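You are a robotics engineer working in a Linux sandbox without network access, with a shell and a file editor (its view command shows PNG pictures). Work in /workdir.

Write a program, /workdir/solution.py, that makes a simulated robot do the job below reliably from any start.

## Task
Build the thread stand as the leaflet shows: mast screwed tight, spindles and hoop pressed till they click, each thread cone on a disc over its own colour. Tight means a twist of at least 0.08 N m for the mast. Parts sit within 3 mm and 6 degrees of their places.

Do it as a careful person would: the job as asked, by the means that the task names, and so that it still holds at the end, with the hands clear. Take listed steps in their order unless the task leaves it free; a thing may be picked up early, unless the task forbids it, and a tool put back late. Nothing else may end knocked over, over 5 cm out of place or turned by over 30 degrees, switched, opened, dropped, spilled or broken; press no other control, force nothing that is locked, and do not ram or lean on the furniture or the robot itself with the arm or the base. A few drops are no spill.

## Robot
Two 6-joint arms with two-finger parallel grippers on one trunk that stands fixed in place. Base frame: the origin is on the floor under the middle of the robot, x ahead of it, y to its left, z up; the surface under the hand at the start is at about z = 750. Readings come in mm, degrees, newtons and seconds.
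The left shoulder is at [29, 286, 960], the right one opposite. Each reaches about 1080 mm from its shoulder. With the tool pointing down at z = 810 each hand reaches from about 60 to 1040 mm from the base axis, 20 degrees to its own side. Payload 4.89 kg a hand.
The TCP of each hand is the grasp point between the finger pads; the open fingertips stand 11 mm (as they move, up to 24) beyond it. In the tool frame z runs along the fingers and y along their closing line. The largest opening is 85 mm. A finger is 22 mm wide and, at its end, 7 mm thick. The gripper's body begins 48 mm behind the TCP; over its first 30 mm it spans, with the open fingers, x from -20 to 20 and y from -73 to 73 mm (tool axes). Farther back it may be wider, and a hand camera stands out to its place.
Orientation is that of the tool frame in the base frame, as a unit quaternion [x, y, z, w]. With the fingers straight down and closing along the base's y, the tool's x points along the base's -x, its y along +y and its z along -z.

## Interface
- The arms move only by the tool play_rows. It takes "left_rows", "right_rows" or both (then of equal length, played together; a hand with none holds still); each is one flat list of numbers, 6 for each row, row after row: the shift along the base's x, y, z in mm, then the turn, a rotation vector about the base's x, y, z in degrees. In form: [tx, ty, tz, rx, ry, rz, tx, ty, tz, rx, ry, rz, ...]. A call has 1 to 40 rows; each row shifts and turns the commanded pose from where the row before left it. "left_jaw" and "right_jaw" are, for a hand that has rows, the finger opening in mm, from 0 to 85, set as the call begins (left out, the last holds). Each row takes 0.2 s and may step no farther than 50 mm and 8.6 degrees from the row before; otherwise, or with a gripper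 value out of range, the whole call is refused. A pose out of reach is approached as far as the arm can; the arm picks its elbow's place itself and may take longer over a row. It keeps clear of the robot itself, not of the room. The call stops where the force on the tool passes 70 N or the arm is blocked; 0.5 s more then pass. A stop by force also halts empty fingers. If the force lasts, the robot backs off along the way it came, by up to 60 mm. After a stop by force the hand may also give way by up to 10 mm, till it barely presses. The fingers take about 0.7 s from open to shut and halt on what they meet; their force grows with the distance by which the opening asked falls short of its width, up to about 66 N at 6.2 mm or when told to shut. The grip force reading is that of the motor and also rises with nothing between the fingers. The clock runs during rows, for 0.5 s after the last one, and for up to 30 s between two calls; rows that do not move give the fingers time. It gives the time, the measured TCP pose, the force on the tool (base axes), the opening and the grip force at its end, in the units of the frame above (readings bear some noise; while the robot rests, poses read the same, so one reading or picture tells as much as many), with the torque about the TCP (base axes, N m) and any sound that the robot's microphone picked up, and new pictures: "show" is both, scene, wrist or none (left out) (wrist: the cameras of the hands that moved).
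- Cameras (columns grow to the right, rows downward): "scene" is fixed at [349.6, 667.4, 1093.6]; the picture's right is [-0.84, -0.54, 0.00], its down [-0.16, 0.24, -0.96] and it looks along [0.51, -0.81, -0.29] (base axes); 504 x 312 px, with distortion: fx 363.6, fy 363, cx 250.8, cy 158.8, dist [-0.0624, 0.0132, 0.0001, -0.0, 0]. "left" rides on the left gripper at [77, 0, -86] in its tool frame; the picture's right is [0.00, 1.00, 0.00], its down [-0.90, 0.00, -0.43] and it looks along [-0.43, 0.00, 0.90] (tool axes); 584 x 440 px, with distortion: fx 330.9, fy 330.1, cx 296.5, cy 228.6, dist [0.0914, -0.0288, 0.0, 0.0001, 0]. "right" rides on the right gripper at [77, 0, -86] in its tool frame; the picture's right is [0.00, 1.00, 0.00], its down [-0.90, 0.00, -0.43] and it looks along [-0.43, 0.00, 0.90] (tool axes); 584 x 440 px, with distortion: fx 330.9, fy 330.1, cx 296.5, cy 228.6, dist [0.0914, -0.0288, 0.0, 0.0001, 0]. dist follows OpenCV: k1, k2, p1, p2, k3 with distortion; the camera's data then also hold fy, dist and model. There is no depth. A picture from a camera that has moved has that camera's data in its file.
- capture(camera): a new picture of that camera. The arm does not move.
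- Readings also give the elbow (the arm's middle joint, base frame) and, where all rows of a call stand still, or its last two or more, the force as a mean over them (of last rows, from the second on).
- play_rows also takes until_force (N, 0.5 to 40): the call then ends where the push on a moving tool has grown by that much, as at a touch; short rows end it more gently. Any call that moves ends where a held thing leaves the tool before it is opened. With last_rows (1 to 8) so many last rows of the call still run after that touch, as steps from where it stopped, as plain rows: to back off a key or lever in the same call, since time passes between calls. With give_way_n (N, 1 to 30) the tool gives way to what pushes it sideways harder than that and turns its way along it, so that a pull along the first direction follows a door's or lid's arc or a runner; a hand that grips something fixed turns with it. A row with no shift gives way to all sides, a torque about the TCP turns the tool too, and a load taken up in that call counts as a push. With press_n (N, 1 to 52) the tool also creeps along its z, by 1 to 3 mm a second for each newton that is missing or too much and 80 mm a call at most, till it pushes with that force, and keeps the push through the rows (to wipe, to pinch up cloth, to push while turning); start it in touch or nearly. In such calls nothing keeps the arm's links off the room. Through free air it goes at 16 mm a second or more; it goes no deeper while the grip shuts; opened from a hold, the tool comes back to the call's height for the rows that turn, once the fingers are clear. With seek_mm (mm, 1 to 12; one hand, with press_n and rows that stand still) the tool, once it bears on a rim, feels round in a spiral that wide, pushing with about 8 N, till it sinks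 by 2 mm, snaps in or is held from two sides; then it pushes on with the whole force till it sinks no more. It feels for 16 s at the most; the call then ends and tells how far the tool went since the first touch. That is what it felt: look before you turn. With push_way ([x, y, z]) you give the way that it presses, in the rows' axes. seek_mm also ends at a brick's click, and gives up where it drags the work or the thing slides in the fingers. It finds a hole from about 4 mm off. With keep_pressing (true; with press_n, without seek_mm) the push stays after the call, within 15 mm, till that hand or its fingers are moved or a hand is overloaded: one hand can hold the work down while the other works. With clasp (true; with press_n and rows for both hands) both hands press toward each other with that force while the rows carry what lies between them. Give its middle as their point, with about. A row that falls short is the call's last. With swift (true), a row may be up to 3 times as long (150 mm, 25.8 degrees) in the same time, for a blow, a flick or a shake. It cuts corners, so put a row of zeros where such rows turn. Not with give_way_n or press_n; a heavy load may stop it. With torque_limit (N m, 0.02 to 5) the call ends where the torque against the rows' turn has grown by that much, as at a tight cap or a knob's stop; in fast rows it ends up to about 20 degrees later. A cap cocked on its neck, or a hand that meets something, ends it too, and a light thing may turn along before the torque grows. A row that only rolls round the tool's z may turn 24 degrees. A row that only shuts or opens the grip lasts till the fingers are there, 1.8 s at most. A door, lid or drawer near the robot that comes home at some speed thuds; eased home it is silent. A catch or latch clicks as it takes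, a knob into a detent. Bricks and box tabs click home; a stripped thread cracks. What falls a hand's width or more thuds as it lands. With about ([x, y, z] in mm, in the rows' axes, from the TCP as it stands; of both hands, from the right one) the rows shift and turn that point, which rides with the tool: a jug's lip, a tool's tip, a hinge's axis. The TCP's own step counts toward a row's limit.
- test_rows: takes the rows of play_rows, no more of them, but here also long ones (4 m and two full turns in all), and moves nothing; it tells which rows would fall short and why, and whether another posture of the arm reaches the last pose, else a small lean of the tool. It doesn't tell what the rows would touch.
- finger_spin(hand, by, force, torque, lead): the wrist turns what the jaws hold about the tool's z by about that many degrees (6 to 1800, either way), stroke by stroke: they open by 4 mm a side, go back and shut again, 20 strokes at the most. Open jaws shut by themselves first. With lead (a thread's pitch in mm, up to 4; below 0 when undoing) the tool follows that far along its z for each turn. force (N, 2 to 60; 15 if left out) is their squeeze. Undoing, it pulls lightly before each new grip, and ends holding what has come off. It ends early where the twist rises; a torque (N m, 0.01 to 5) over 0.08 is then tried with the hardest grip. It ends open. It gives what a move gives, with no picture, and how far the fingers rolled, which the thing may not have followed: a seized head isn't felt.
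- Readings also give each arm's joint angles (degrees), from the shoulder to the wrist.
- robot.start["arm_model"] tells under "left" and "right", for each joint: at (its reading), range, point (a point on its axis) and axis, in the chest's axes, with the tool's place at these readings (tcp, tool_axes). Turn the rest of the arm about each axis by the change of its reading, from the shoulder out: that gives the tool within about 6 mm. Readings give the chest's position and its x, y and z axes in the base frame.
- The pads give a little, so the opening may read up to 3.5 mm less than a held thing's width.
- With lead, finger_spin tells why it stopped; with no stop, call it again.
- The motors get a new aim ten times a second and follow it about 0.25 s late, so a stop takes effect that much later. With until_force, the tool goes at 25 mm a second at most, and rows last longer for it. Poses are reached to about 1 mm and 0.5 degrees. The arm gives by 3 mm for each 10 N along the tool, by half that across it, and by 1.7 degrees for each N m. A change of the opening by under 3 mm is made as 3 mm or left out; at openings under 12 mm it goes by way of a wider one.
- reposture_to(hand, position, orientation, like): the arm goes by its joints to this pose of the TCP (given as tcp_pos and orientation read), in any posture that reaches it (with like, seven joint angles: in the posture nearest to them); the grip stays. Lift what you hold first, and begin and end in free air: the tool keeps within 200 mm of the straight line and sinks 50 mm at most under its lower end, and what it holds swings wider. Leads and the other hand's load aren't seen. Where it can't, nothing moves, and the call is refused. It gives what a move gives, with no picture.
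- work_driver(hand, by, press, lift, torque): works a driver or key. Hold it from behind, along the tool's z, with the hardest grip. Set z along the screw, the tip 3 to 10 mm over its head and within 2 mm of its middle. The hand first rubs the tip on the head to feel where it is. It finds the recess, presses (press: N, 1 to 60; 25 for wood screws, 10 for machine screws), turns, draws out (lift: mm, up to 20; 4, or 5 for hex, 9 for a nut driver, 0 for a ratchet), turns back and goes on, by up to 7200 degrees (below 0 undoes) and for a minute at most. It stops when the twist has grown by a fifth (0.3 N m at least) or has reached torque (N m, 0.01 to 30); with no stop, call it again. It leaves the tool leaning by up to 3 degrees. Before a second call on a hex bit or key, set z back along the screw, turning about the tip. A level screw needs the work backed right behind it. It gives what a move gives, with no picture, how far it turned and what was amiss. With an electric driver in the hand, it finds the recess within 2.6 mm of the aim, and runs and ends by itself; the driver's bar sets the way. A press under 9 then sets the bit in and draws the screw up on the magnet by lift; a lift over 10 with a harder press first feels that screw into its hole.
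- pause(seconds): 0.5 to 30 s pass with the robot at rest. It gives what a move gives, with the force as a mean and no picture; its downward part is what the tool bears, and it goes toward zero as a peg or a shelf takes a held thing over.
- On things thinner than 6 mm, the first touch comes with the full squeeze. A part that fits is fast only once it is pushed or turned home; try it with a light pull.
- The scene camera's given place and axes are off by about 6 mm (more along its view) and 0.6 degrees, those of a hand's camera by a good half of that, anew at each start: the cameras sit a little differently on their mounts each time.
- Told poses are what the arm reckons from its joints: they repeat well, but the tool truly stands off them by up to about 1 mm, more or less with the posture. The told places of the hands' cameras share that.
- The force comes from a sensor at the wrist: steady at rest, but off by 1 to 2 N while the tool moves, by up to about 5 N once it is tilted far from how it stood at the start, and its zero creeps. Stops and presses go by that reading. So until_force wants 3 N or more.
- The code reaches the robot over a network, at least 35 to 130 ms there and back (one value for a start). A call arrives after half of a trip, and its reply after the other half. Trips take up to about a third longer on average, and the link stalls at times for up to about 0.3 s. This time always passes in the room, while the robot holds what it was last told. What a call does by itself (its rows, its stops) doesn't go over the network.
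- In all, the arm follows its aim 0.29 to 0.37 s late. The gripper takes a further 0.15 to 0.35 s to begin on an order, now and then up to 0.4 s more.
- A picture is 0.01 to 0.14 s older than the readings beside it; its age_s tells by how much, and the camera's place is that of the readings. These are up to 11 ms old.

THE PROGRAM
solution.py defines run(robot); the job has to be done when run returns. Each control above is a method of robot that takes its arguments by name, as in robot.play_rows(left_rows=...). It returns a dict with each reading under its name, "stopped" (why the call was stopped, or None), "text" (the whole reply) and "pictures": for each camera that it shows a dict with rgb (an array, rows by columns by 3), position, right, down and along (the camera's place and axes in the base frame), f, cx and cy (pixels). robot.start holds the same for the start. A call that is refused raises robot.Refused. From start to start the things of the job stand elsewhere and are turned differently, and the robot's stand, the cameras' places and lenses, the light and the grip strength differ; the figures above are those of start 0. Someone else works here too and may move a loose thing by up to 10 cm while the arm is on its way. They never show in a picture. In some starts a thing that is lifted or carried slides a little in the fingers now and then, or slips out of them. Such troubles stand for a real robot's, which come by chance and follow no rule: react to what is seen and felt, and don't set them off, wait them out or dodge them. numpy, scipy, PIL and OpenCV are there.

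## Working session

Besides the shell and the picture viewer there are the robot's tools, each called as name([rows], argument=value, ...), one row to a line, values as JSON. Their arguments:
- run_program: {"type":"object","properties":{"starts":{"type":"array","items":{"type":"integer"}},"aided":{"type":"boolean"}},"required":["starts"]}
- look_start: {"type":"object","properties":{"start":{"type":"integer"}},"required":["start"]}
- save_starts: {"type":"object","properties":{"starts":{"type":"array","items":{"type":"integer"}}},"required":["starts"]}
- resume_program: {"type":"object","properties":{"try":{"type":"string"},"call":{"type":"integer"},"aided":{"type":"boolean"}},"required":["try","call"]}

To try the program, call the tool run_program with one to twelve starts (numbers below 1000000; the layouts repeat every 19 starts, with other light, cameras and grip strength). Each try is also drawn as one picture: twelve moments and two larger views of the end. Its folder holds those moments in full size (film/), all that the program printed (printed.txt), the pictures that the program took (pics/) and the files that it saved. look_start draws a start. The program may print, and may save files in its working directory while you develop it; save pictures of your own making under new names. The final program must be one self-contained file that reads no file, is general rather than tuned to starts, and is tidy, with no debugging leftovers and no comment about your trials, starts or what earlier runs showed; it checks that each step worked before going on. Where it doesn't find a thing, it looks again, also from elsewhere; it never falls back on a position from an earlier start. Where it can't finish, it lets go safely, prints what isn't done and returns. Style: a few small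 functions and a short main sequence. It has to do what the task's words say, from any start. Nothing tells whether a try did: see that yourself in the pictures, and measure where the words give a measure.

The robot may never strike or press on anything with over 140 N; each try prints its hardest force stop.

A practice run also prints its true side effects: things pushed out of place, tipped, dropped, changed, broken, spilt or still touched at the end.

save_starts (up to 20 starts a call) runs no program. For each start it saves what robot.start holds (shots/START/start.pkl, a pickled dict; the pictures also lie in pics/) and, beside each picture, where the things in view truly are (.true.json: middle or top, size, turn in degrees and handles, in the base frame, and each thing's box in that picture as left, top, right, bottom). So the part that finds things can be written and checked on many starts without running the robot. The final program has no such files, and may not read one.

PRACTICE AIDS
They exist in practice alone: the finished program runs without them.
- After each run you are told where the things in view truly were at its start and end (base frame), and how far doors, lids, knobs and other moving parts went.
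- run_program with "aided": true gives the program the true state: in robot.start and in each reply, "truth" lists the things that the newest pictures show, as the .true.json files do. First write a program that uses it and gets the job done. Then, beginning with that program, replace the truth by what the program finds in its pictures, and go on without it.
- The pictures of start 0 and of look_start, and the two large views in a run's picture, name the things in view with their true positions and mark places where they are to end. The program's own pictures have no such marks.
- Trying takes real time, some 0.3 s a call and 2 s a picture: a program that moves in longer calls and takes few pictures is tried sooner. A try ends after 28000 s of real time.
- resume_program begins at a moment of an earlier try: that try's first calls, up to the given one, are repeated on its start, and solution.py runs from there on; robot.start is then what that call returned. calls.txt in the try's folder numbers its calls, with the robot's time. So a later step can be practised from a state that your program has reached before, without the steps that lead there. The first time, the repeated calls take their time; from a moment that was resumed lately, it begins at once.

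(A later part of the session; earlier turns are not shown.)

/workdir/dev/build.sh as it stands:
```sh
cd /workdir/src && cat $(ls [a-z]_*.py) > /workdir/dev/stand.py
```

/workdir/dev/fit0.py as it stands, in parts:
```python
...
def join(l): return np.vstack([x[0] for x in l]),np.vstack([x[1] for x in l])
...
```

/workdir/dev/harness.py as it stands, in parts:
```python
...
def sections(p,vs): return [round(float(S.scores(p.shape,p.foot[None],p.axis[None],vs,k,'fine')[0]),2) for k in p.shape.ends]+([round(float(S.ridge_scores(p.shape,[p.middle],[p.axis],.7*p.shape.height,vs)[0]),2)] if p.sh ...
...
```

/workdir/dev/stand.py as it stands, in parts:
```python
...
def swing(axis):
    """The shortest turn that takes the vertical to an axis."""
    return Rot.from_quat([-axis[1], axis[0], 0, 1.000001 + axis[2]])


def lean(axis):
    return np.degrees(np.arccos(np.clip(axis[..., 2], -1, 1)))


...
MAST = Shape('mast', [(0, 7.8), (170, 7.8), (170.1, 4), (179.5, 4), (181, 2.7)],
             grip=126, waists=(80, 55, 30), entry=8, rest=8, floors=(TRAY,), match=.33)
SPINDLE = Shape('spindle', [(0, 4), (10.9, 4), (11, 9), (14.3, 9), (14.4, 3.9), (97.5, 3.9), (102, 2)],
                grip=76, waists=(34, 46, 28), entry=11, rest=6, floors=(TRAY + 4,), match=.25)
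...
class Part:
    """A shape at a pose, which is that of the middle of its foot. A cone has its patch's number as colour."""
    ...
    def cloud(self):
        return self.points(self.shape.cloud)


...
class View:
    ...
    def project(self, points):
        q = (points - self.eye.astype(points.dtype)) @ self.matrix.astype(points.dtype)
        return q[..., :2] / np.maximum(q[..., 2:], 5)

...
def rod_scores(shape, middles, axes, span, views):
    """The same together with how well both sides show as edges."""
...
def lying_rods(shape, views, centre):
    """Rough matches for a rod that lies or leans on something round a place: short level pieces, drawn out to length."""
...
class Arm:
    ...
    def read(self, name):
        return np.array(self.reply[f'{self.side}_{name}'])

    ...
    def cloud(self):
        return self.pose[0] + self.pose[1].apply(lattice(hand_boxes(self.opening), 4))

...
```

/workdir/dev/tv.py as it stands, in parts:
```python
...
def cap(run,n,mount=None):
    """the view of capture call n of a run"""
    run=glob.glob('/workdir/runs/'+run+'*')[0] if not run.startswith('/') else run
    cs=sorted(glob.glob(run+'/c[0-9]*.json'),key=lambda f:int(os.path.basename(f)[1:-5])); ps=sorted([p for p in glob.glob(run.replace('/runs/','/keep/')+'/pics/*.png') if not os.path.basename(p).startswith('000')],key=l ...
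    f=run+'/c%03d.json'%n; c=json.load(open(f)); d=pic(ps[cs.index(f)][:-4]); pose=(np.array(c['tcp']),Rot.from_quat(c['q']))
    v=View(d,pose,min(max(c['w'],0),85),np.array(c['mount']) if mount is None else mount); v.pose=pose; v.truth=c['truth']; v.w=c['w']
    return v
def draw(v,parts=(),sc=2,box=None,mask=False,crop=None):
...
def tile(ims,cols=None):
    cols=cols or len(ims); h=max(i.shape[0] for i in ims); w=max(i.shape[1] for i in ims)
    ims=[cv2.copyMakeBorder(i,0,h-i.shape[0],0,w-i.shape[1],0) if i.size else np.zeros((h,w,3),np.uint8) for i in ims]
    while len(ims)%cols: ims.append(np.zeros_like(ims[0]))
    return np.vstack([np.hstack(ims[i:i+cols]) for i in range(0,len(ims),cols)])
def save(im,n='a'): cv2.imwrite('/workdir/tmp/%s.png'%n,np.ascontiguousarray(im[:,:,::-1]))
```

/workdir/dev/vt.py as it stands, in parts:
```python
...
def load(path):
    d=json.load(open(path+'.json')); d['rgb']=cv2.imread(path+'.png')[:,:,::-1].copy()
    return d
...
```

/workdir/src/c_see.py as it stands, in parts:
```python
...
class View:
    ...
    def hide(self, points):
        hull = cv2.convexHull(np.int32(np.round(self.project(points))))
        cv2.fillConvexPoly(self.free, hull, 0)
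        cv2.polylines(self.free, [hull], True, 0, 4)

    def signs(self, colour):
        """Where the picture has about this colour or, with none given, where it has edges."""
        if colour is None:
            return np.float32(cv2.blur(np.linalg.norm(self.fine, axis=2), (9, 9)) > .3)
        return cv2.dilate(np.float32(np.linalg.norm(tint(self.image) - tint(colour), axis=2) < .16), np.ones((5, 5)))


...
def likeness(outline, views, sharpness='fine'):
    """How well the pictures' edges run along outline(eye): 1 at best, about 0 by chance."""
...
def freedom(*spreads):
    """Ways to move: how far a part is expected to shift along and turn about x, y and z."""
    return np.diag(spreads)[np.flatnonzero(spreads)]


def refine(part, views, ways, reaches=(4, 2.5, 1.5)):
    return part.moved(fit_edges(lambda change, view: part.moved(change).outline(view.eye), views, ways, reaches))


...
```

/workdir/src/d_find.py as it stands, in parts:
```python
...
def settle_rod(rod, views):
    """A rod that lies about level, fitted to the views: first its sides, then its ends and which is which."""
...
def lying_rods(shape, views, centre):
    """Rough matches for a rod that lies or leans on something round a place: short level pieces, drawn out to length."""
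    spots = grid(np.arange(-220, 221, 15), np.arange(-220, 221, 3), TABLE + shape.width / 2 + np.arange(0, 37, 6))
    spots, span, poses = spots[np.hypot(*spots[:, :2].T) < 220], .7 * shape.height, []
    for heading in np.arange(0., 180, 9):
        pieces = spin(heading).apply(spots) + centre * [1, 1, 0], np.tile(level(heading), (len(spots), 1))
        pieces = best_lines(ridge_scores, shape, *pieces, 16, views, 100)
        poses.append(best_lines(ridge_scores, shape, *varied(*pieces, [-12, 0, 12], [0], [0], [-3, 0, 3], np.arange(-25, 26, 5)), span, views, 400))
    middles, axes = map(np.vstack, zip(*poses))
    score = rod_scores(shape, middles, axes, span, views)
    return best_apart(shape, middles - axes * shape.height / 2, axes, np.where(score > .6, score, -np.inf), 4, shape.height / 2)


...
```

run_program(starts=[76,78,80,82,84,86,88,90,92,94], aided=true)

```text
start 76: the program ran to its end; ended at 562 s after 175 calls; force stops 0; side effects: none; picture: runs/021_start76/film.png
truly, at the start (base frame, mm): thread stand base middle [826.0, -34.0, 768.0], turned -79.0 degrees; cone disc middle [650.0, 268.0, 763.0], turned -90.0 degrees; purple thread cone middle [877.0, 200.0, 792.0], turned -90.0 degrees; cone disc middle [650.0, 200.0, 763.0], turned -90.0 degrees; yellow thread cone middle [805.0, 268.0, 792.0], turned -90.0 degrees; cone disc middle [635.0, 126.0, 763.0], turned 176.0 degrees; green thread cone middle [877.0, 132.0, 792.0], turned -90.0 degrees; cone disc middle [712.0, 277.0, 763.0], turned -155.0 degrees; cream thread cone middle [805.0, 132.0, 792.0], turned -90.0 degrees; cone disc middle [722.0, 200.0, 763.0], turned -90.0 degrees; red thread cone middle [860.0, 283.0, 792.0], turned 86.0 degrees;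 cone disc middle [722.0, 132.0, 763.0], turned -90.0 degrees; blue thread cone middle [805.0, 200.0, 792.0], turned -90.0 degrees; spindle middle [765.0, -200.0, 813.0], turned -90.0 degrees; spindle middle [765.0, -250.0, 813.0], turned -90.0 degrees; spindle middle [765.0, -300.0, 813.0], turned -90.0 degrees
truly, at the end (base frame, mm): thread stand base middle [712.0, -32.0, 768.0], turned -87.0 degrees; cone disc middle [650.0, 268.0, 763.0], turned -90.0 degrees; purple thread cone middle [877.0, 200.0, 792.0], turned -90.0 degrees; cone disc middle [650.0, 200.0, 763.0], turned -90.0 degrees; yellow thread cone middle [805.0, 268.0, 792.0], turned -90.0 degrees; cone disc middle [635.0, 126.0, 763.0], turned 176.0 degrees; green thread cone middle [877.0, 132.0, 792.0], turned -90.0 degrees; cone disc middle [712.0, 277.0, 763.0], turned -155.0 degrees; cream thread cone middle [805.0, 132.0, 792.0], turned -90.0 degrees; cone disc middle [722.0, 200.0, 763.0], turned -90.0 degrees; red thread cone middle [860.0, 283.0, 792.0], turned 86.0 degrees; cone disc middle [722.0, 132.0, 763.0], turned -90.0 degrees; blue thread cone middle [805.0, 200.0, 792.0], turned -90.0 degrees; spindle middle [747.0, -48.0, 771.0], turned -157.0 degrees; spindle middle [678.0, -101.0, 815.0], turned -105.0 degrees; spindle middle [732.0, -37.0, 771.0], turned -167.0 degrees

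start 78: the program ran to its end; ended at 557 s after 182 calls; force stops 0; side effects: none; picture: runs/021_start78/film.png
truly, at the start (base frame, mm): thread stand base middle [719.0, -100.0, 768.0], turned 3.0 degrees; cone disc middle [550.0, 218.0, 763.0], turned -90.0 degrees; purple thread cone middle [777.0, 150.0, 792.0], turned -90.0 degrees; cone disc middle [550.0, 150.0, 763.0], turned -90.0 degrees; yellow thread cone middle [705.0, 218.0, 792.0], turned -90.0 degrees; cone disc middle [555.0, 68.0, 763.0], turned 12.0 degrees; green thread cone middle [825.0, 3.0, 768.0], turned 9.0 degrees; cone disc middle [622.0, 218.0, 763.0], turned -90.0 degrees; cream thread cone middle [705.0, 82.0, 792.0], turned -90.0 degrees; cone disc middle [622.0, 150.0, 763.0], turned -90.0 degrees; red thread cone middle [777.0, 218.0, 792.0], turned -90.0 degrees; cone disc middle [622.0, 82.0, 763.0], turned -90.0 degrees; blue thread cone middle [699.0, 141.0, 792.0], turned 92.0 degrees; spindle middle [665.0, -250.0, 813.0], turned -90.0 degrees; spindle middle [665.0, -300.0, 813.0], turned -90.0 degrees; spindle middle [665.0, -350.0, 813.0], turned -90.0 degrees
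truly, at the end (base frame, mm): thread stand base middle [671.0, -97.0, 768.0], turned -1.0 degrees; cone disc middle [550.0, 218.0, 763.0], turned -90.0 degrees; purple thread cone middle [777.0, 150.0, 792.0], turned -90.0 degrees; cone disc middle [550.0, 150.0, 763.0], turned -90.0 degrees; yellow thread cone middle [705.0, 218.0, 792.0], turned -90.0 degrees; cone disc middle [555.0, 68.0, 763.0], turned 12.0 degrees; green thread cone middle [825.0, 3.0, 768.0], turned 9.0 degrees; cone disc middle [622.0, 218.0, 763.0], turned -90.0 degrees; cream thread cone middle [705.0, 82.0, 792.0], turned -90.0 degrees; cone disc middle [622.0, 150.0, 763.0], turned -90.0 degrees; red thread cone middle [777.0, 218.0, 792.0], turned -90.0 degrees; cone disc middle [622.0, 82.0, 763.0], turned -90.0 degrees; blue thread cone middle [699.0, 141.0, 792.0], turned 92.0 degrees; spindle middle [656.0, -170.0, 768.0], turned 12.0 degrees; spindle middle [582.0, -212.0, 761.0], turned 51.0 degrees; spindle middle [683.0, 1.0, 768.0], turned -36.0 degrees

start 80: the program ran to its end; ended at 843 s after 271 calls; force stops 0; side effects: spindle1 on the floor; picture: runs/021_start80/film.png
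truly, at the start (base frame, mm): thread stand base middle [753.0, 63.0, 768.0], turned 170.0 degrees; cone disc middle [605.0, 411.0, 760.0], turned -95.0 degrees; purple thread cone middle [827.0, 300.0, 792.0], turned -90.0 degrees; cone disc middle [600.0, 300.0, 763.0], turned -90.0 degrees; yellow thread cone middle [760.0, 381.0, 792.0], turned -160.0 degrees; cone disc middle [600.0, 232.0, 763.0], turned -90.0 degrees; green thread cone middle [827.0, 232.0, 792.0], turned -90.0 degrees; cone disc middle [672.0, 368.0, 763.0], turned -90.0 degrees; cream thread cone middle [755.0, 232.0, 792.0], turned -90.0 degrees; cone disc middle [672.0, 300.0, 763.0], turned -90.0 degrees; red thread cone middle [827.0, 368.0, 792.0], turned -90.0 degrees; cone disc middle [668.0, 219.0, 763.0], turned 13.0 degrees; blue thread cone middle [766.0, 297.0, 792.0], turned 24.0 degrees; spindle middle [715.0, -100.0, 813.0], turned -90.0 degrees; spindle middle [715.0, -150.0, 813.0], turned -90.0 degrees; spindle middle [715.0, -200.0, 813.0], turned -90.0 degrees
truly, at the end (base frame, mm): thread stand base middle [702.0, 62.0, 768.0], turned 171.0 degrees; purple thread cone middle [827.0, 300.0, 792.0], turned -90.0 degrees; cone disc middle [600.0, 300.0, 763.0], turned -90.0 degrees; yellow thread cone middle [760.0, 381.0, 792.0], turned -160.0 degrees; cone disc middle [600.0, 232.0, 763.0], turned -90.0 degrees; green thread cone middle [827.0, 232.0, 792.0], turned -90.0 degrees; cone disc middle [672.0, 368.0, 763.0], turned -90.0 degrees; cream thread cone middle [755.0, 232.0, 792.0], turned -90.0 degrees; cone disc middle [672.0, 300.0, 763.0], turned -90.0 degrees; red thread cone middle [827.0, 368.0, 792.0], turned -90.0 degrees; cone disc middle [668.0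, 219.0, 763.0], turned 13.0 degrees; blue thread cone middle [766.0, 297.0, 792.0], turned 24.0 degrees; spindle middle [747.0, 52.0, 771.0], turned -34.0 degrees; spindle middle [358.0, 84.0, 7.0], turned -48.0 degrees; spindle middle [672.0, -20.0, 772.0], turned -42.0 degrees; spindle middle [770.0, -100.0, 813.0], turned -90.0 degrees
t209 Trouble: the mast slipped out of the fingers.
t233 Trouble: the mast is not on its seat.
t291 Trouble: the hand met something on its way to the mast.
t376 Trouble: the mast cannot be handed over.
lse []), jaw=jaw)
    ~~~~~~~~~^^^^^^^^^^^^^^^^^^^^^^^^^^^^^^^^^^^^^^^^^^^^^^^^^^^^^^^^^^^^^^^^^^^^^^^^^^^^^^^
  File "/workdir/dev/stand.py", line 666, in move
    raise Trouble(f'the {self.side} hand did not get to its place: {stopped}')
stand.Trouble: the left hand did not get to its place: None

start 82: the program ran to its end; ended at 426 s after 180 calls; force stops 0; side effects: none; picture: runs/021_start82/film.png
truly, at the start (base frame, mm): thread stand base middle [827.0, 61.0, 768.0], turned -86.0 degrees; cone disc middle [650.0, 368.0, 763.0], turned -90.0 degrees; purple thread cone middle [877.0, 300.0, 792.0], turned -90.0 degrees; cone disc middle [650.0, 300.0, 763.0], turned -90.0 degrees; yellow thread cone middle [788.0, 365.0, 792.0], turned -116.0 degrees; cone disc middle [650.0, 232.0, 763.0], turned -90.0 degrees; green thread cone middle [877.0, 232.0, 792.0], turned -90.0 degrees; cone disc middle [722.0, 368.0, 763.0], turned -90.0 degrees; cream thread cone middle [805.0, 232.0, 792.0], turned -90.0 degrees; cone disc middle [722.0, 300.0, 763.0], turned -90.0 degrees; red thread cone middle [877.0, 368.0, 792.0], turned -90.0 degrees; cone disc middle [722.0, 232.0, 763.0], turned -90.0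 degrees; blue thread cone middle [800.0, 288.0, 792.0], turned -96.0 degrees; spindle middle [764.0, -101.0, 813.0], turned -89.0 degrees; spindle middle [765.0, -151.0, 813.0], turned -89.0 degrees; spindle middle [766.0, -201.0, 813.0], turned -89.0 degrees
truly, at the end (base frame, mm): thread stand base middle [706.0, 57.0, 768.0], turned -87.0 degrees; cone disc middle [650.0, 368.0, 763.0], turned -90.0 degrees; purple thread cone middle [877.0, 300.0, 792.0], turned -90.0 degrees; cone disc middle [650.0, 300.0, 763.0], turned -90.0 degrees; yellow thread cone middle [788.0, 365.0, 792.0], turned -116.0 degrees; cone disc middle [650.0, 232.0, 763.0], turned -90.0 degrees; green thread cone middle [877.0, 232.0, 792.0], turned -90.0 degrees; cone disc middle [722.0, 368.0, 763.0], turned -90.0 degrees; cream thread cone middle [805.0, 232.0, 792.0], turned -90.0 degrees; cone disc middle [722.0, 300.0, 763.0], turned -90.0 degrees; red thread cone middle [877.0, 368.0, 792.0], turned -90.0 degrees; cone disc middle [722.0, 232.0, 763.0], turned -90.0 degrees; blue thread cone middle [800.0, 288.0, 792.0], turned -96.0 degrees; spindle middle [746.0, -38.0, 768.0], turned 129.0 degrees; spindle middle [761.0, 51.0, 815.0], turned -96.0 degrees; spindle middle [689.0, -14.0, 815.0], turned -95.0 degrees

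start 84: the program ran to its end; ended at 397 s after 179 calls; force stops 0; side effects: none; picture: runs/021_start84/film.png
truly, at the start (base frame, mm): thread stand base middle [647.0, -36.0, 768.0], turned -100.0 degrees; cone disc middle [550.0, 268.0, 763.0], turned -90.0 degrees; purple thread cone middle [796.0, 225.0, 792.0], turned -91.0 degrees; cone disc middle [550.0, 200.0, 763.0], turned -90.0 degrees; yellow thread cone middle [705.0, 268.0, 792.0], turned -90.0 degrees; cone disc middle [538.0, 138.0, 763.0], turned 171.0 degrees; green thread cone middle [808.0, 106.0, 792.0], turned -70.0 degrees; cone disc middle [613.0, 298.0, 763.0], turned 27.0 degrees; cream thread cone middle [705.0, 132.0, 792.0], turned -90.0 degrees; cone disc middle [622.0, 200.0, 763.0], turned -90.0 degrees; red thread cone middle [803.0, 296.0, 792.0], turned 135.0 degrees; cone disc middle [622.0, 132.0, 763.0], turned -90.0 degrees; blue thread cone middle [705.0, 200.0, 792.0], turned -90.0 degrees; spindle middle [665.0, -200.0, 813.0], turned -90.0 degrees; spindle middle [665.0, -250.0, 813.0], turned -90.0 degrees; spindle middle [665.0, -300.0, 813.0], turned -90.0 degrees
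truly, at the end (base frame, mm): thread stand base middle [647.0, -36.0, 768.0], turned -100.0 degrees; cone disc middle [550.0, 268.0, 763.0], turned -90.0 degrees; cone disc middle [550.0, 200.0, 763.0], turned -90.0 degrees; yellow thread cone middle [705.0, 268.0, 792.0], turned -90.0 degrees; cone disc middle [538.0, 138.0, 763.0], turned 171.0 degrees; green thread cone middle [808.0, 106.0, 792.0], turned -70.0 degrees; cone disc middle [613.0, 298.0, 763.0], turned 27.0 degrees; cream thread cone middle [705.0, 132.0, 792.0], turned -90.0 degrees; cone disc middle [622.0, 200.0, 763.0], turned -90.0 degrees; cone disc middle [622.0, 132.0, 763.0], turned -90.0 degrees; spindle middle [602.0, -46.0, 777.0], turned -142.0 degrees; spindle middle [640.0, -122.0, 775.0], turned -102.0 degrees; spindle middle [518.0, -136.0, 757.0], turned -127.0 degrees; spindle middle [720.0, -200.0, 813.0], turned -90.0 degrees; spindle middle [720.0, -250.0, 813.0], turned -90.0 degrees; spindle middle [720.0, -300.0, 813.0], turned -90.0 degrees

start 86: the program ran to its end; ended at 585 s after 186 calls; force stops 0; side effects: none; picture: runs/021_start86/film.png
truly, at the start (base frame, mm): thread stand base middle [878.0, 10.0, 768.0], turned -92.0 degrees; cone disc middle [686.0, 349.0, 763.0], turned 140.0 degrees; purple thread cone middle [927.0, 250.0, 792.0], turned -90.0 degrees; cone disc middle [700.0, 250.0, 763.0], turned -90.0 degrees; yellow thread cone middle [855.0, 318.0, 792.0], turned -90.0 degrees; cone disc middle [700.0, 182.0, 763.0], turned -90.0 degrees; green thread cone middle [927.0, 182.0, 792.0], turned -90.0 degrees; cone disc middle [772.0, 318.0, 763.0], turned -90.0 degrees; cream thread cone middle [855.0, 182.0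, 792.0], turned -90.0 degrees; cone disc middle [772.0, 250.0, 763.0], turned -90.0 degrees; red thread cone middle [946.0, 342.0, 792.0], turned 5.0 degrees; cone disc middle [772.0, 182.0, 763.0], turned -90.0 degrees; blue thread cone middle [855.0, 250.0, 792.0], turned -90.0 degrees; spindle middle [798.0, -149.0, 813.0], turned -89.0 degrees; spindle middle [799.0, -199.0, 813.0], turned -89.0 degrees; spindle middle [800.0, -249.0, 813.0], turned -89.0 degrees
truly, at the end (base frame, mm): thread stand base middle [742.0, 5.0, 768.0], turned -86.0 degrees; cone disc middle [686.0, 349.0, 763.0], turned 140.0 degrees; purple thread cone middle [927.0, 250.0, 792.0], turned -90.0 degrees; cone disc middle [700.0, 250.0, 763.0], turned -90.0 degrees; yellow thread cone middle [855.0, 318.0, 792.0], turned -90.0 degrees; cone disc middle [700.0, 182.0, 763.0], turned -90.0 degrees; green thread cone middle [927.0, 182.0, 792.0], turned -90.0 degrees; cone disc middle [772.0, 318.0, 763.0], turned -90.0 degrees; cream thread cone middle [855.0, 182.0, 792.0], turned -90.0 degrees; cone disc middle [772.0, 250.0, 763.0], turned -90.0 degrees; red thread cone middle [946.0, 342.0, 792.0], turned 5.0 degrees; cone disc middle [772.0, 182.0, 763.0], turned -90.0 degrees; blue thread cone middle [855.0, 250.0, 792.0], turned -90.0 degrees; spindle middle [770.0, -93.0, 768.0], turned -154.0 degrees; spindle middle [831.0, -139.0, 762.0], turned -154.0 degrees; spindle middle [686.0, 101.0, 765.0], turned -167.0 degrees

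start 88: the program ran to its end; ended at 379 s after 173 calls; force stops 0; side effects: none; picture: runs/021_start88/film.png
truly, at the start (base frame, mm): thread stand base middle [631.0, 12.0, 768.0], turned -81.0 degrees; cone disc middle [555.0, 362.0, 763.0], turned -7.0 degrees; purple thread cone middle [774.0, 263.0, 792.0], turned -91.0 degrees; cone disc middle [547.0, 269.0, 763.0], turned -91.0 degrees; yellow thread cone middle [704.0, 333.0, 792.0], turned -91.0 degrees; cone disc middle [545.0, 201.0, 763.0], turned -91.0 degrees; green thread cone middle [802.0, 190.0, 792.0], turned 9.0 degrees; cone disc middle [621.0, 335.0, 763.0], turned -91.0 degrees; cream thread cone middle [700.0, 197.0, 792.0], turned -91.0 degrees; cone disc middle [619.0, 267.0, 763.0], turned -91.0 degrees; red thread cone middle [776.0, 331.0, 792.0], turned -91.0 degrees; cone disc middle [617.0, 199.0, 763.0], turned -91.0 degrees; blue thread cone middle [702.0, 265.0, 792.0], turned -91.0 degrees; spindle middle [665.0, -150.0, 813.0], turned -90.0 degrees; spindle middle [665.0, -200.0, 813.0], turned -90.0 degrees; spindle middle [665.0, -250.0, 813.0], turned -90.0 degrees
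truly, at the end (base frame, mm): thread stand base middle [631.0, 12.0, 768.0], turned -81.0 degrees; cone disc middle [555.0, 362.0, 763.0], turned -7.0 degrees; purple thread cone middle [774.0, 263.0, 792.0], turned -91.0 degrees; cone disc middle [547.0, 269.0, 763.0], turned -91.0 degrees; yellow thread cone middle [704.0, 333.0, 792.0], turned -91.0 degrees; cone disc middle [545.0, 201.0, 763.0], turned -91.0 degrees; green thread cone middle [802.0, 190.0, 792.0], turned 9.0 degrees; cone disc middle [621.0, 335.0, 763.0], turned -91.0 degrees; cream thread cone middle [700.0, 197.0, 792.0], turned -91.0 degrees; cone disc middle [619.0, 267.0, 763.0], turned -91.0 degrees; red thread cone middle [776.0, 331.0, 792.0], turned -91.0 degrees; cone disc middle [617.0, 199.0, 763.0], turned -91.0 degrees; blue thread cone middle [702.0, 265.0, 792.0], turned -91.0 degrees; spindle middle [682.0, -77.0, 766.0], turned 149.0 degrees; spindle middle [652.0, -20.0, 778.0], turned -80.0 degrees; spindle middle [581.0, -90.0, 757.0], turned -100.0 degrees

start 90: the program ran to its end; ended at 557 s after 181 calls; force stops 0; side effects: none; picture: runs/021_start90/film.png
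truly, at the start (base frame, mm): thread stand base middle [887.0, -83.0, 768.0], turned -97.0 degrees; cone disc middle [705.0, 237.0, 763.0], turned 153.0 degrees; purple thread cone middle [927.0, 150.0, 792.0], turned -90.0 degrees; cone disc middle [700.0, 150.0, 763.0], turned -90.0 degrees; yellow thread cone middle [855.0, 218.0, 792.0], turned -90.0 degrees; cone disc middle [700.0, 82.0, 763.0], turned -90.0 degrees; green thread cone middle [927.0, 82.0, 792.0], turned -90.0 degrees; cone disc middle [772.0, 218.0, 763.0], turned -90.0 degrees; cream thread cone middle [855.0, 82.0, 792.0], turned -90.0 degrees; cone disc middle [772.0, 150.0, 763.0], turned -90.0 degrees; red thread cone middle [923.0, 247.0, 792.0], turned 58.0 degrees; cone disc middle [772.0, 82.0, 763.0], turned -90.0 degrees; blue thread cone middle [855.0, 150.0, 792.0], turned -90.0 degrees; spindle middle [806.0, -248.0, 813.0], turned -87.0 degrees; spindle middle [808.0, -298.0, 813.0], turned -87.0 degrees; spindle middle [811.0, -348.0, 813.0], turned -87.0 degrees
truly, at the end (base frame, mm): thread stand base middle [689.0, -76.0, 768.0], turned -93.0 degrees; cone disc middle [705.0, 237.0, 763.0], turned 153.0 degrees; purple thread cone middle [927.0, 150.0, 792.0], turned -90.0 degrees; cone disc middle [700.0, 150.0, 763.0], turned -90.0 degrees; yellow thread cone middle [855.0, 218.0, 792.0], turned -90.0 degrees; cone disc middle [700.0, 82.0, 763.0], turned -90.0 degrees; green thread cone middle [927.0, 82.0, 792.0], turned -90.0 degrees; cone disc middle [772.0, 218.0, 763.0], turned -90.0 degrees; cream thread cone middle [855.0, 82.0, 792.0], turned -90.0 degrees; cone disc middle [772.0, 150.0, 763.0], turned -90.0 degrees; red thread cone middle [923.0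, 247.0, 792.0], turned 58.0 degrees; cone disc middle [772.0, 82.0, 763.0], turned -90.0 degrees; blue thread cone middle [855.0, 150.0, 792.0], turned -90.0 degrees; spindle middle [715.0, -43.0, 771.0], turned -170.0 degrees; spindle middle [787.0, -236.0, 762.0], turned -159.0 degrees; spindle middle [775.0, -314.0, 765.0], turned 166.0 degrees

start 92: the program ran to its end; ended at 427 s after 183 calls; force stops 0; side effects: none; picture: runs/021_start92/film.png
truly, at the start (base frame, mm): thread stand base middle [879.0, 15.0, 768.0], turned -94.0 degrees; cone disc middle [700.0, 318.0, 763.0], turned -90.0 degrees; purple thread cone middle [927.0, 250.0, 792.0], turned -90.0 degrees; cone disc middle [700.0, 250.0, 763.0], turned -90.0 degrees; yellow thread cone middle [855.0, 318.0, 792.0], turned -90.0 degrees; cone disc middle [700.0, 182.0, 763.0], turned -90.0 degrees; green thread cone middle [935.0, 163.0, 792.0], turned 77.0 degrees; cone disc middle [772.0, 318.0, 763.0], turned -90.0 degrees; cream thread cone middle [855.0, 182.0, 792.0], turned -90.0 degrees; cone disc middle [786.0, 248.0, 763.0], turned -124.0 degrees; red thread cone middle [927.0, 318.0, 792.0], turned -90.0 degrees; cone disc middle [762.0, 174.0, 763.0], turned -88.0 degrees; blue thread cone middle [856.0, 239.0, 792.0], turned -91.0 degrees; spindle middle [805.0, -153.0, 813.0], turned -90.0 degrees; spindle middle [805.0, -203.0, 813.0], turned -90.0 degrees; spindle middle [805.0, -253.0, 813.0], turned -90.0 degrees
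truly, at the end (base frame, mm): thread stand base middle [739.0, 9.0, 768.0], turned -87.0 degrees; cone disc middle [700.0, 318.0, 763.0], turned -90.0 degrees; purple thread cone middle [927.0, 250.0, 792.0], turned -90.0 degrees; cone disc middle [700.0, 250.0, 763.0], turned -90.0 degrees; yellow thread cone middle [855.0, 318.0, 792.0], turned -90.0 degrees; cone disc middle [700.0, 182.0, 763.0], turned -90.0 degrees; green thread cone middle [935.0, 163.0, 792.0], turned 77.0 degrees; cone disc middle [772.0, 318.0, 763.0], turned -90.0 degrees; cream thread cone middle [855.0, 182.0, 792.0], turned -90.0 degrees; cone disc middle [786.0, 248.0, 763.0], turned -124.0 degrees; red thread cone middle [927.0, 318.0, 792.0], turned -90.0 degrees; cone disc middle [762.0, 174.0, 763.0], turned -88.0 degrees; blue thread cone middle [856.0, 239.0, 792.0], turned -91.0 degrees; spindle middle [735.0, -88.0, 768.0], turned -148.0 degrees; spindle middle [1022.0, -32.0, 757.0], turned 42.0 degrees; spindle middle [781.0, 69.0, 770.0], turned -40.0 degrees

start 94: the program ran to its end; ended at 524 s after 163 calls; force stops 0; side effects: spindle1 on the floor; picture: runs/021_start94/film.png
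truly, at the start (base frame, mm): thread stand base middle [818.0, 71.0, 768.0], turned -92.0 degrees; cone disc middle [628.0, 404.0, 762.0], turned 127.0 degrees; purple thread cone middle [877.0, 300.0, 792.0], turned -90.0 degrees; cone disc middle [650.0, 300.0, 763.0], turned -90.0 degrees; yellow thread cone middle [805.0, 368.0, 792.0], turned -90.0 degrees; cone disc middle [650.0, 232.0, 763.0], turned -90.0 degrees; green thread cone middle [908.0, 213.0, 792.0], turned 0.0 degrees; cone disc middle [711.0, 394.0, 763.0], turned 65.0 degrees; cream thread cone middle [805.0, 232.0, 792.0], turned -90.0 degrees; cone disc middle [722.0, 300.0, 763.0], turned -90.0 degrees; red thread cone middle [894.0, 389.0, 792.0], turned -138.0 degrees; cone disc middle [722.0, 232.0, 763.0], turned -90.0 degrees; blue thread cone middle [783.0, 300.0, 792.0], turned -24.0 degrees; spindle middle [793.0, -102.0, 813.0], turned -91.0 degrees; spindle middle [792.0, -152.0, 813.0], turned -91.0 degrees; spindle middle [791.0, -202.0, 813.0], turned -91.0 degrees
truly, at the end (base frame, mm): thread stand base middle [695.0, 67.0, 768.0], turned -87.0 degrees; cone disc middle [628.0, 404.0, 762.0], turned 127.0 degrees; purple thread cone middle [877.0, 300.0, 792.0], turned -90.0 degrees; cone disc middle [650.0, 300.0, 763.0], turned -90.0 degrees; yellow thread cone middle [805.0, 368.0, 792.0], turned -90.0 degrees; cone disc middle [650.0, 232.0, 763.0], turned -90.0 degrees; green thread cone middle [908.0, 213.0, 792.0], turned 0.0 degrees; cone disc middle [711.0, 394.0, 763.0], turned 65.0 degrees; cream thread cone middle [805.0, 232.0, 792.0], turned -90.0 degrees; cone disc middle [722.0, 300.0, 763.0], turned -90.0 degrees; red thread cone middle [894.0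, 389.0, 792.0], turned -138.0 degrees; cone disc middle [722.0, 232.0, 763.0], turned -90.0 degrees; blue thread cone middle [783.0, 300.0, 792.0], turned -24.0 degrees; spindle middle [714.0, -15.0, 815.0], turned -79.0 degrees; spindle middle [320.0, -149.0, 7.0], turned -42.0 degrees; spindle middle [618.0, -35.0, 757.0], turned -128.0 degrees
se []), jaw=jaw)
    ~~~~~~~~~^^^^^^^^^^^^^^^^^^^^^^^^^^^^^^^^^^^^^^^^^^^^^^^^^^^^^^^^^^^^^^^^^^^^^^^^^^^^^^^
  File "/workdir/dev/stand.py", line 666, in move
    raise Trouble(f'the {self.side} hand did not get to its place: {stopped}')
stand.Trouble: the right hand did not get to its place: None
```

```bash
cd /workdir; dev/keep 021; cat > dev/r5.py <<'E'
"""scores the lying-rod finder on the dataset"""
from tv import *
from harness import sections
def notes(pat='021*'):
    for f in sorted(glob.glob('/workdir/runs/%s/notes.json'%pat)):
        run=f.split('/')[-2]
        for n in json.load(open(f)):
            n['N']=[k for k in range(n['from']+1,n['to']+1) if os.path.exists('/workdir/runs/%s/c%03d.json'%(run,k))]; yield run,n
def true_rods(V):
    T={}
    for v in V:
        for t in v.truth:
            if t['name']=='spindle': T[tuple(t['centre'])]=t
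    return list(T.values())
if __name__=='__main__':
  for run,n in [x for x in notes() if x[1]['kind']==sys.argv[1]][int(sys.argv[2])::2]:
    V=[cap(run,k) for k in n['N']]; c=np.array(n['centre']); T=true_rods(V); out=''
    if n['kind']=='far':
        R=lying_rods(SPINDLE,V,c); sc=[rod_scores(SPINDLE,p.middle[None],p.axis[None],71,V)[0] for p in R]; hit=set()
        for t in T:
            if t['tilt']>20 and np.hypot(*(t['centre']-c)[:2])<210:
                k=[i for i,p in enumerate(R) if np.linalg.norm(p.middle-t['centre'])<38]; hit|=set(k)
                out+=' [d%d %s]'%(np.hypot(*(t['centre']-c)[:2]),'#%d %.2f e%d'%(k[0],sc[k[0]],np.linalg.norm(R[k[0]].middle-t['centre'])) if k else 'MISS %s'%t['centre'])
        out+=' other'+''.join(' %.2f'%s for i,s in enumerate(sc) if i not in hit)
    print(run[9:],n['N'][0],out,flush=True)
E
(dev/py dev/r5.py far 0 > tmp/o0.txt & dev/py dev/r5.py far 1 > tmp/o1.txt; wait); sort -n -k1,1 -k2,2 tmp/o0.txt tmp/o1.txt
```

```text
248M	/workdir/keep
76 109  other 0.78 0.60
76 126  [d43 MISS [731.0, -37.0, 771.0]] other 0.63
76 143  [d56 #0 0.90 e15] [d72 #0 0.90 e12] other 0.73 0.62
76 149  [d134 #0 0.72 e6] [d132 #0 0.72 e14] other 0.66
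76 155  [d136 MISS [747.0, -48.0, 771.0]] [d120 MISS [732.0, -37.0, 771.0]] other 0.67
78 109  [d107 #0 1.04 e4] other 0.75 0.72 0.71
78 125  [d43 #1 0.84 e11] [d203 #0 0.96 e10] other 0.74 0.71
78 141  [d37 #1 0.78 e14] [d73 #2 0.75 e12] [d163 #0 1.11 e9] other 0.71
78 147  [d57 #1 0.77 e13] [d30 #2 0.72 e13] other 1.01 0.68
78 153  [d110 #1 0.85 e17] [d114 #2 0.81 e9] [d148 #0 1.13 e10] other 0.72
82 119  [d47 #0 0.83 e7] other 0.73 0.74 0.71
82 137  [d87 #0 0.90 e5] other 0.77 0.76 0.73
82 154  [d54 #1 0.69 e9] other 0.78 0.65
82 160  [d101 MISS [746.0, -38.0, 768.0]] other 0.75 0.66
82 167  [d170 MISS [746.0, -38.0, 768.0]] other 0.76 0.67 0.65
84 107  [d30 #1 1.02 e13] other 1.02 0.85 0.72
84 123  [d65 #2 0.92 e3] [d27 #1 0.97 e7] other 0.98 0.91
84 139  [d44 #1 0.95 e6] [d40 #0 1.00 e15] [d111 MISS [518.0, -136.0, 757.0]] other 0.95 0.94
84 145  [d100 #1 0.96 e11] [d57 #0 1.04 e14] [d69 #3 0.87 e7] other 0.96
84 151  [d56 #1 0.95 e15] [d127 #2 0.93 e12] [d105 MISS [518.0, -136.0, 757.0]] other 0.96 0.89
86 109  [d54 #0 0.91 e13] other 0.75 0.68 0.67
86 125  [d28 #0 0.95 e6] [d62 #2 0.64 e19] other 0.71
86 142  [d108 #0 0.86 e9] [d173 MISS [831.0, -139.0, 762.0]] [d107 #1 0.66 e7] other 0.71 0.61
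86 149  [d88 #0 0.92 e9] [d152 MISS [831.0, -139.0, 762.0]] [d206 #1 0.88 e9] other 0.73 0.71
86 156  [d160 #1 0.72 e20] [d106 #0 0.97 e4] other 0.72
88 99  [d59 #0 1.06 e13] other 0.73
88 115  [d59 #1 0.82 e8] [d75 #0 0.94 e7] other 0.71
88 131  [d91 #2 0.93 e6] [d144 #1 1.00 e5] [d105 #0 1.00 e3] other 0.72
88 137  [d112 #2 0.77 e6] [d113 #0 1.07 e12] [d13 #1 0.94 e8] other 0.73
88 144  [d174 #2 0.68 e12] [d124 #0 1.00 e16] [d112 #1 0.68 e6] other
90 109  [d60 #0 0.80 e9] other 0.63
90 125  [d151 #1 0.71 e11] [d71 #0 0.79 e17] other
90 141  [d35 #1 0.71 e29] [d55 #0 0.93 e14] other 0.64
90 147  [d166 #2 0.67 e27] [d165 #1 0.72 e15] [d194 #0 0.78 e7] other
90 153  [d129 MISS [715.0, -43.0, 771.0]] other 0.64
92 108  [d56 #0 0.79 e12] other
92 124  [d68 #0 0.85 e12] other 0.70
92 140  [d59 #1 0.70 e7] [d104 #0 0.92 e12] other 0.65 0.66
92 146  [d58 #0 0.84 e13] [d198 #1 0.81 e14] other 0.69 0.64
92 153  [d137 #1 0.74 e9] [d154 #0 0.80 e8] other 0.71 0.71
```

```bash
cd /workdir; cat > dev/r6.py <<'E'
from r5 import *
o=[]
for run,n0,c in (('021_start76',126,(731,-37,771)),('021_start76',155,(740,-42,771)),('021_start82',160,(746,-38,768)),('021_start90',153,(715,-43,771)),('021_start86',149,(831,-139,762)),('021_start82',167,(746,-38,768))):
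    N=[n for r,n in notes() if r==run and n['N'][0]==n0][0]['N']
    for k in N:
        v=cap(run,k); u=np.clip(v.project(np.array(c,float)).astype(int),[60,50],[520,390]); o.append(draw(v,[],2,crop=(u[0]-60,u[1]-50,u[0]+60,u[1]+50)))
save(tile(o,6))
E
dev/py dev/r6.py
```

```text
(no output)
```

View /workdir/tmp/a.png

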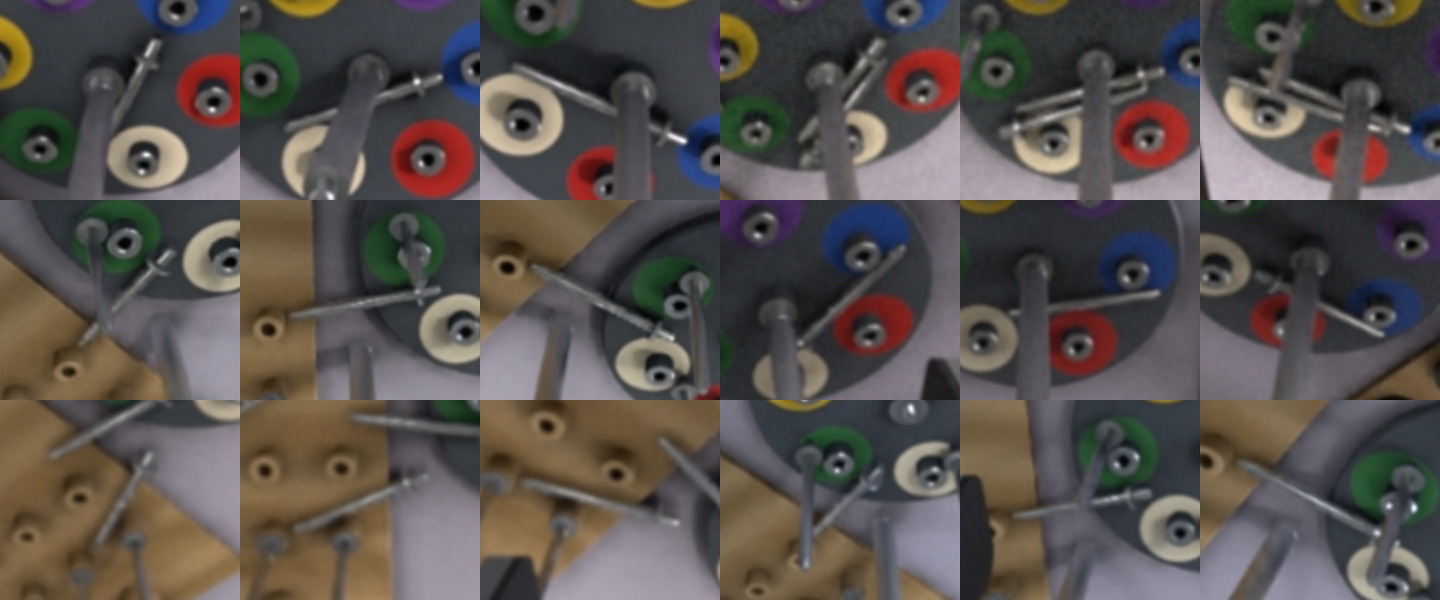

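```bash
cd /workdir; python3 - <<'E'
p='src/d_find.py'; s=open(p).read()
s=s.replace("np.where(score > .6, score, -np.inf), 4, shape.height / 2)","np.where(score > .55, score, -np.inf), 5, shape.height / 2)")
open(p,'w').write(s)
p='src/c_see.py'; s=open(p).read()
s=s.replace('''    def signs(self, colour):''','''    def without(self, parts):
        """The same view with these parts masked out."""
        view = copy.copy(self)
        view.free = self.free.copy()
        for part in parts:
            view.hide(part.cloud())
        return view

    def signs(self, colour):''')
open(p,'w').write(s)
E
sh dev/build.sh; cat > dev/r7.py <<'E'
"""close-up fits on the dataset"""
from r5 import *
import pickle
o=[]; NN=list(notes()); C=[x for x in NN if x[1]['kind']=='close']
f='/workdir/tmp/cands%s.pkl'%sys.argv[1]; cache=pickle.load(open(f,'rb')) if os.path.exists(f) else {}
for run,n in C[int(sys.argv[1])::2]:
    far=[m for r,m in NN if r==run and m['kind']=='far']; b=far[-1]['base']
    known=[] if any(r==run and m['kind']=='mast' for r,m in NN) else [Part(MAST,[b[0],b[1],778])]
    V=[cap(run,k).without(known) for k in n['N']]; t=min(true_rods(V),key=lambda t:np.linalg.norm(np.subtract(t['centre'],n['centre']))); c=np.array(t['centre'])
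    key=run,n['N'][0]
    if key not in cache:
        cache[key]=None
        for m in sorted(far[-3:],key=lambda m:np.linalg.norm(np.subtract(m['centre'],c))):
            R=[p for p in lying_rods(SPINDLE,[cap(run,k).without(known) for k in m['N']],np.array(m['centre'])) if np.linalg.norm(p.middle-c)<38]
            if R: cache[key]=R[0].foot,R[0].axis; break
    if cache[key] is None: print(run[9:],c,'no candidate'); continue
    r=Part(SPINDLE,cache[key][0],swing(cache[key][1])); p=settle_rod(r,V); 
    q=refine(Part(SPINDLE,p.foot+102*p.axis,swing(-p.axis)),V,freedom(2,2,2,3,3,3),(2.5,1.5))
    print(run[9:],c.astype(int),'e',(p.middle-c).round(1),'l%.0f/%d m%.2f'%(lean(p.axis),t['tilt'],likeness(p.outline,V)),sections(p,V),'flip m%.2f'%likeness(q.outline,V),sections(q,V)[:2],flush=True)
    v=V[2]; u=np.clip(v.project(c).astype(int),[80,70],[500,370]); o.append(draw(v,[p],1.5,crop=(u[0]-80,u[1]-70,u[0]+80,u[1]+70)))
pickle.dump(cache,open(f,'wb')); save(tile(o,6),'b'+sys.argv[1])
E
(dev/py dev/r7.py 0 > tmp/o0.txt & dev/py dev/r7.py 1 > tmp/o1.txt; wait); cat tmp/o0.txt tmp/o1.txt; dev/py -c "
import cv2,numpy as np
cv2.imwrite('tmp/a.png',np.vstack([cv2.imread('tmp/b%d.png'%k) for k in (0,1)]))"
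```

```text
76 [747 -48 771] e [-15.8  11.0   0.2] l94/93 m0.44 [0.1, 0.02, 0.51] flip m0.25 [-0.28, 0.03]
78 [ 656 -170  768] e [ 1.0  0.9 -0.3] l90/90 m0.47 [0.26, -0.03, 0.43] flip m0.24 [-0.39, 0.14]
78 [683   1 768] e [-0.1  0.3  2.2] l101/98 m0.40 [0.06, 0.24, 0.54] flip m0.23 [-0.14, -0.12]
84 [602 -46 777] e [-0.3  1.7  0.9] l82/84 m0.45 [0.17, -0.04, 0.55] flip m0.32 [-0.3, 0.18]
84 [ 518 -136  757] e [-1.5  1.4  2.2] l90/93 m0.42 [0.24, -0.04, 0.45] flip m0.26 [-0.25, 0.01]
86 [ 831 -139  762] e [ 0.5 -1.6 -0.8] l90/90 m0.49 [0.2, 0.32, 0.34] flip m0.22 [-0.17, -0.24]
88 [682 -77 766] e [ 0.6 -0.8  0.3] l79/80 m0.51 [0.36, -0.03, 0.48] flip m0.30 [-0.3, 0.16]
88 [581 -90 757] e [-0.0 -1.1 -0.0] l93/93 m0.55 [0.37, -0.05, 0.65] flip m0.30 [-0.34, 0.12]
90 [ 787 -236  762] e [ 3.7 -3.7 -7.3] l75/90 m0.33 [-0.05, 0.33, 0.31] flip m0.25 [-0.11, 0.08]
92 [735 -88 768] e [-0.5 -0.3  0.0] l99/98 m0.42 [0.16, 0.02, 0.41] flip m0.30 [-0.09, 0.01]
92 [781  69 770] e [1.0 0.7 0.1] l95/95 m0.43 [0.19, -0.07, 0.54] flip m0.29 [-0.19, 0.03]
76 [732 -37 771] e [5.8 1.0 4.2] l93/93 m0.28 [-0.08, -0.01, 0.53] flip m0.21 [-0.18, -0.02]
78 [ 582 -212  761] e [ 1.7 -0.9  0.7] l87/87 m0.46 [0.25, 0.1, 0.31] flip m0.21 [-0.22, -0.2]
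82 [746 -38 768] e [  1.3 -16.3  12.1] l105/98 m0.25 [0.02, 0.15, 0.33] flip m0.14 [-0.28, 0.21]
84 [ 640 -122  775] e [-0.6  1.1  1.4] l61/64 m0.48 [0.34, 0.04, 0.61] flip m0.28 [-0.12, 0.18]
86 [770 -93 768] e [ 0.4 -4.9 -1.9] l101/98 m0.43 [-0.06, 0.25, 0.47] flip m0.23 [-0.26, -0.42]
86 [686 101 765] e [ 4.3 11.5 -5.2] l71/103 m0.28 [0.04, -0.03, 0.41] flip m0.16 [-0.25, 0.09]
88 [652 -20 778] e [ 0.2 -1.7  0.7] l83/83 m0.54 [0.32, 0.08, 0.63] flip m0.31 [-0.19, 0.05]
90 [715 -43 771] e [ 2.1  1.2 -1.0] l94/93 m0.44 [0.17, -0.17, 0.46] flip m0.30 [-0.32, 0.06]
90 [ 775 -314  765] e [ 1.7 -2.9 -2.0] l96/93 m0.41 [0.02, 0.26, 0.43] flip m0.22 [-0.19, -0.26]
92 [1022.0  -32.0  757.0] no candidate
```

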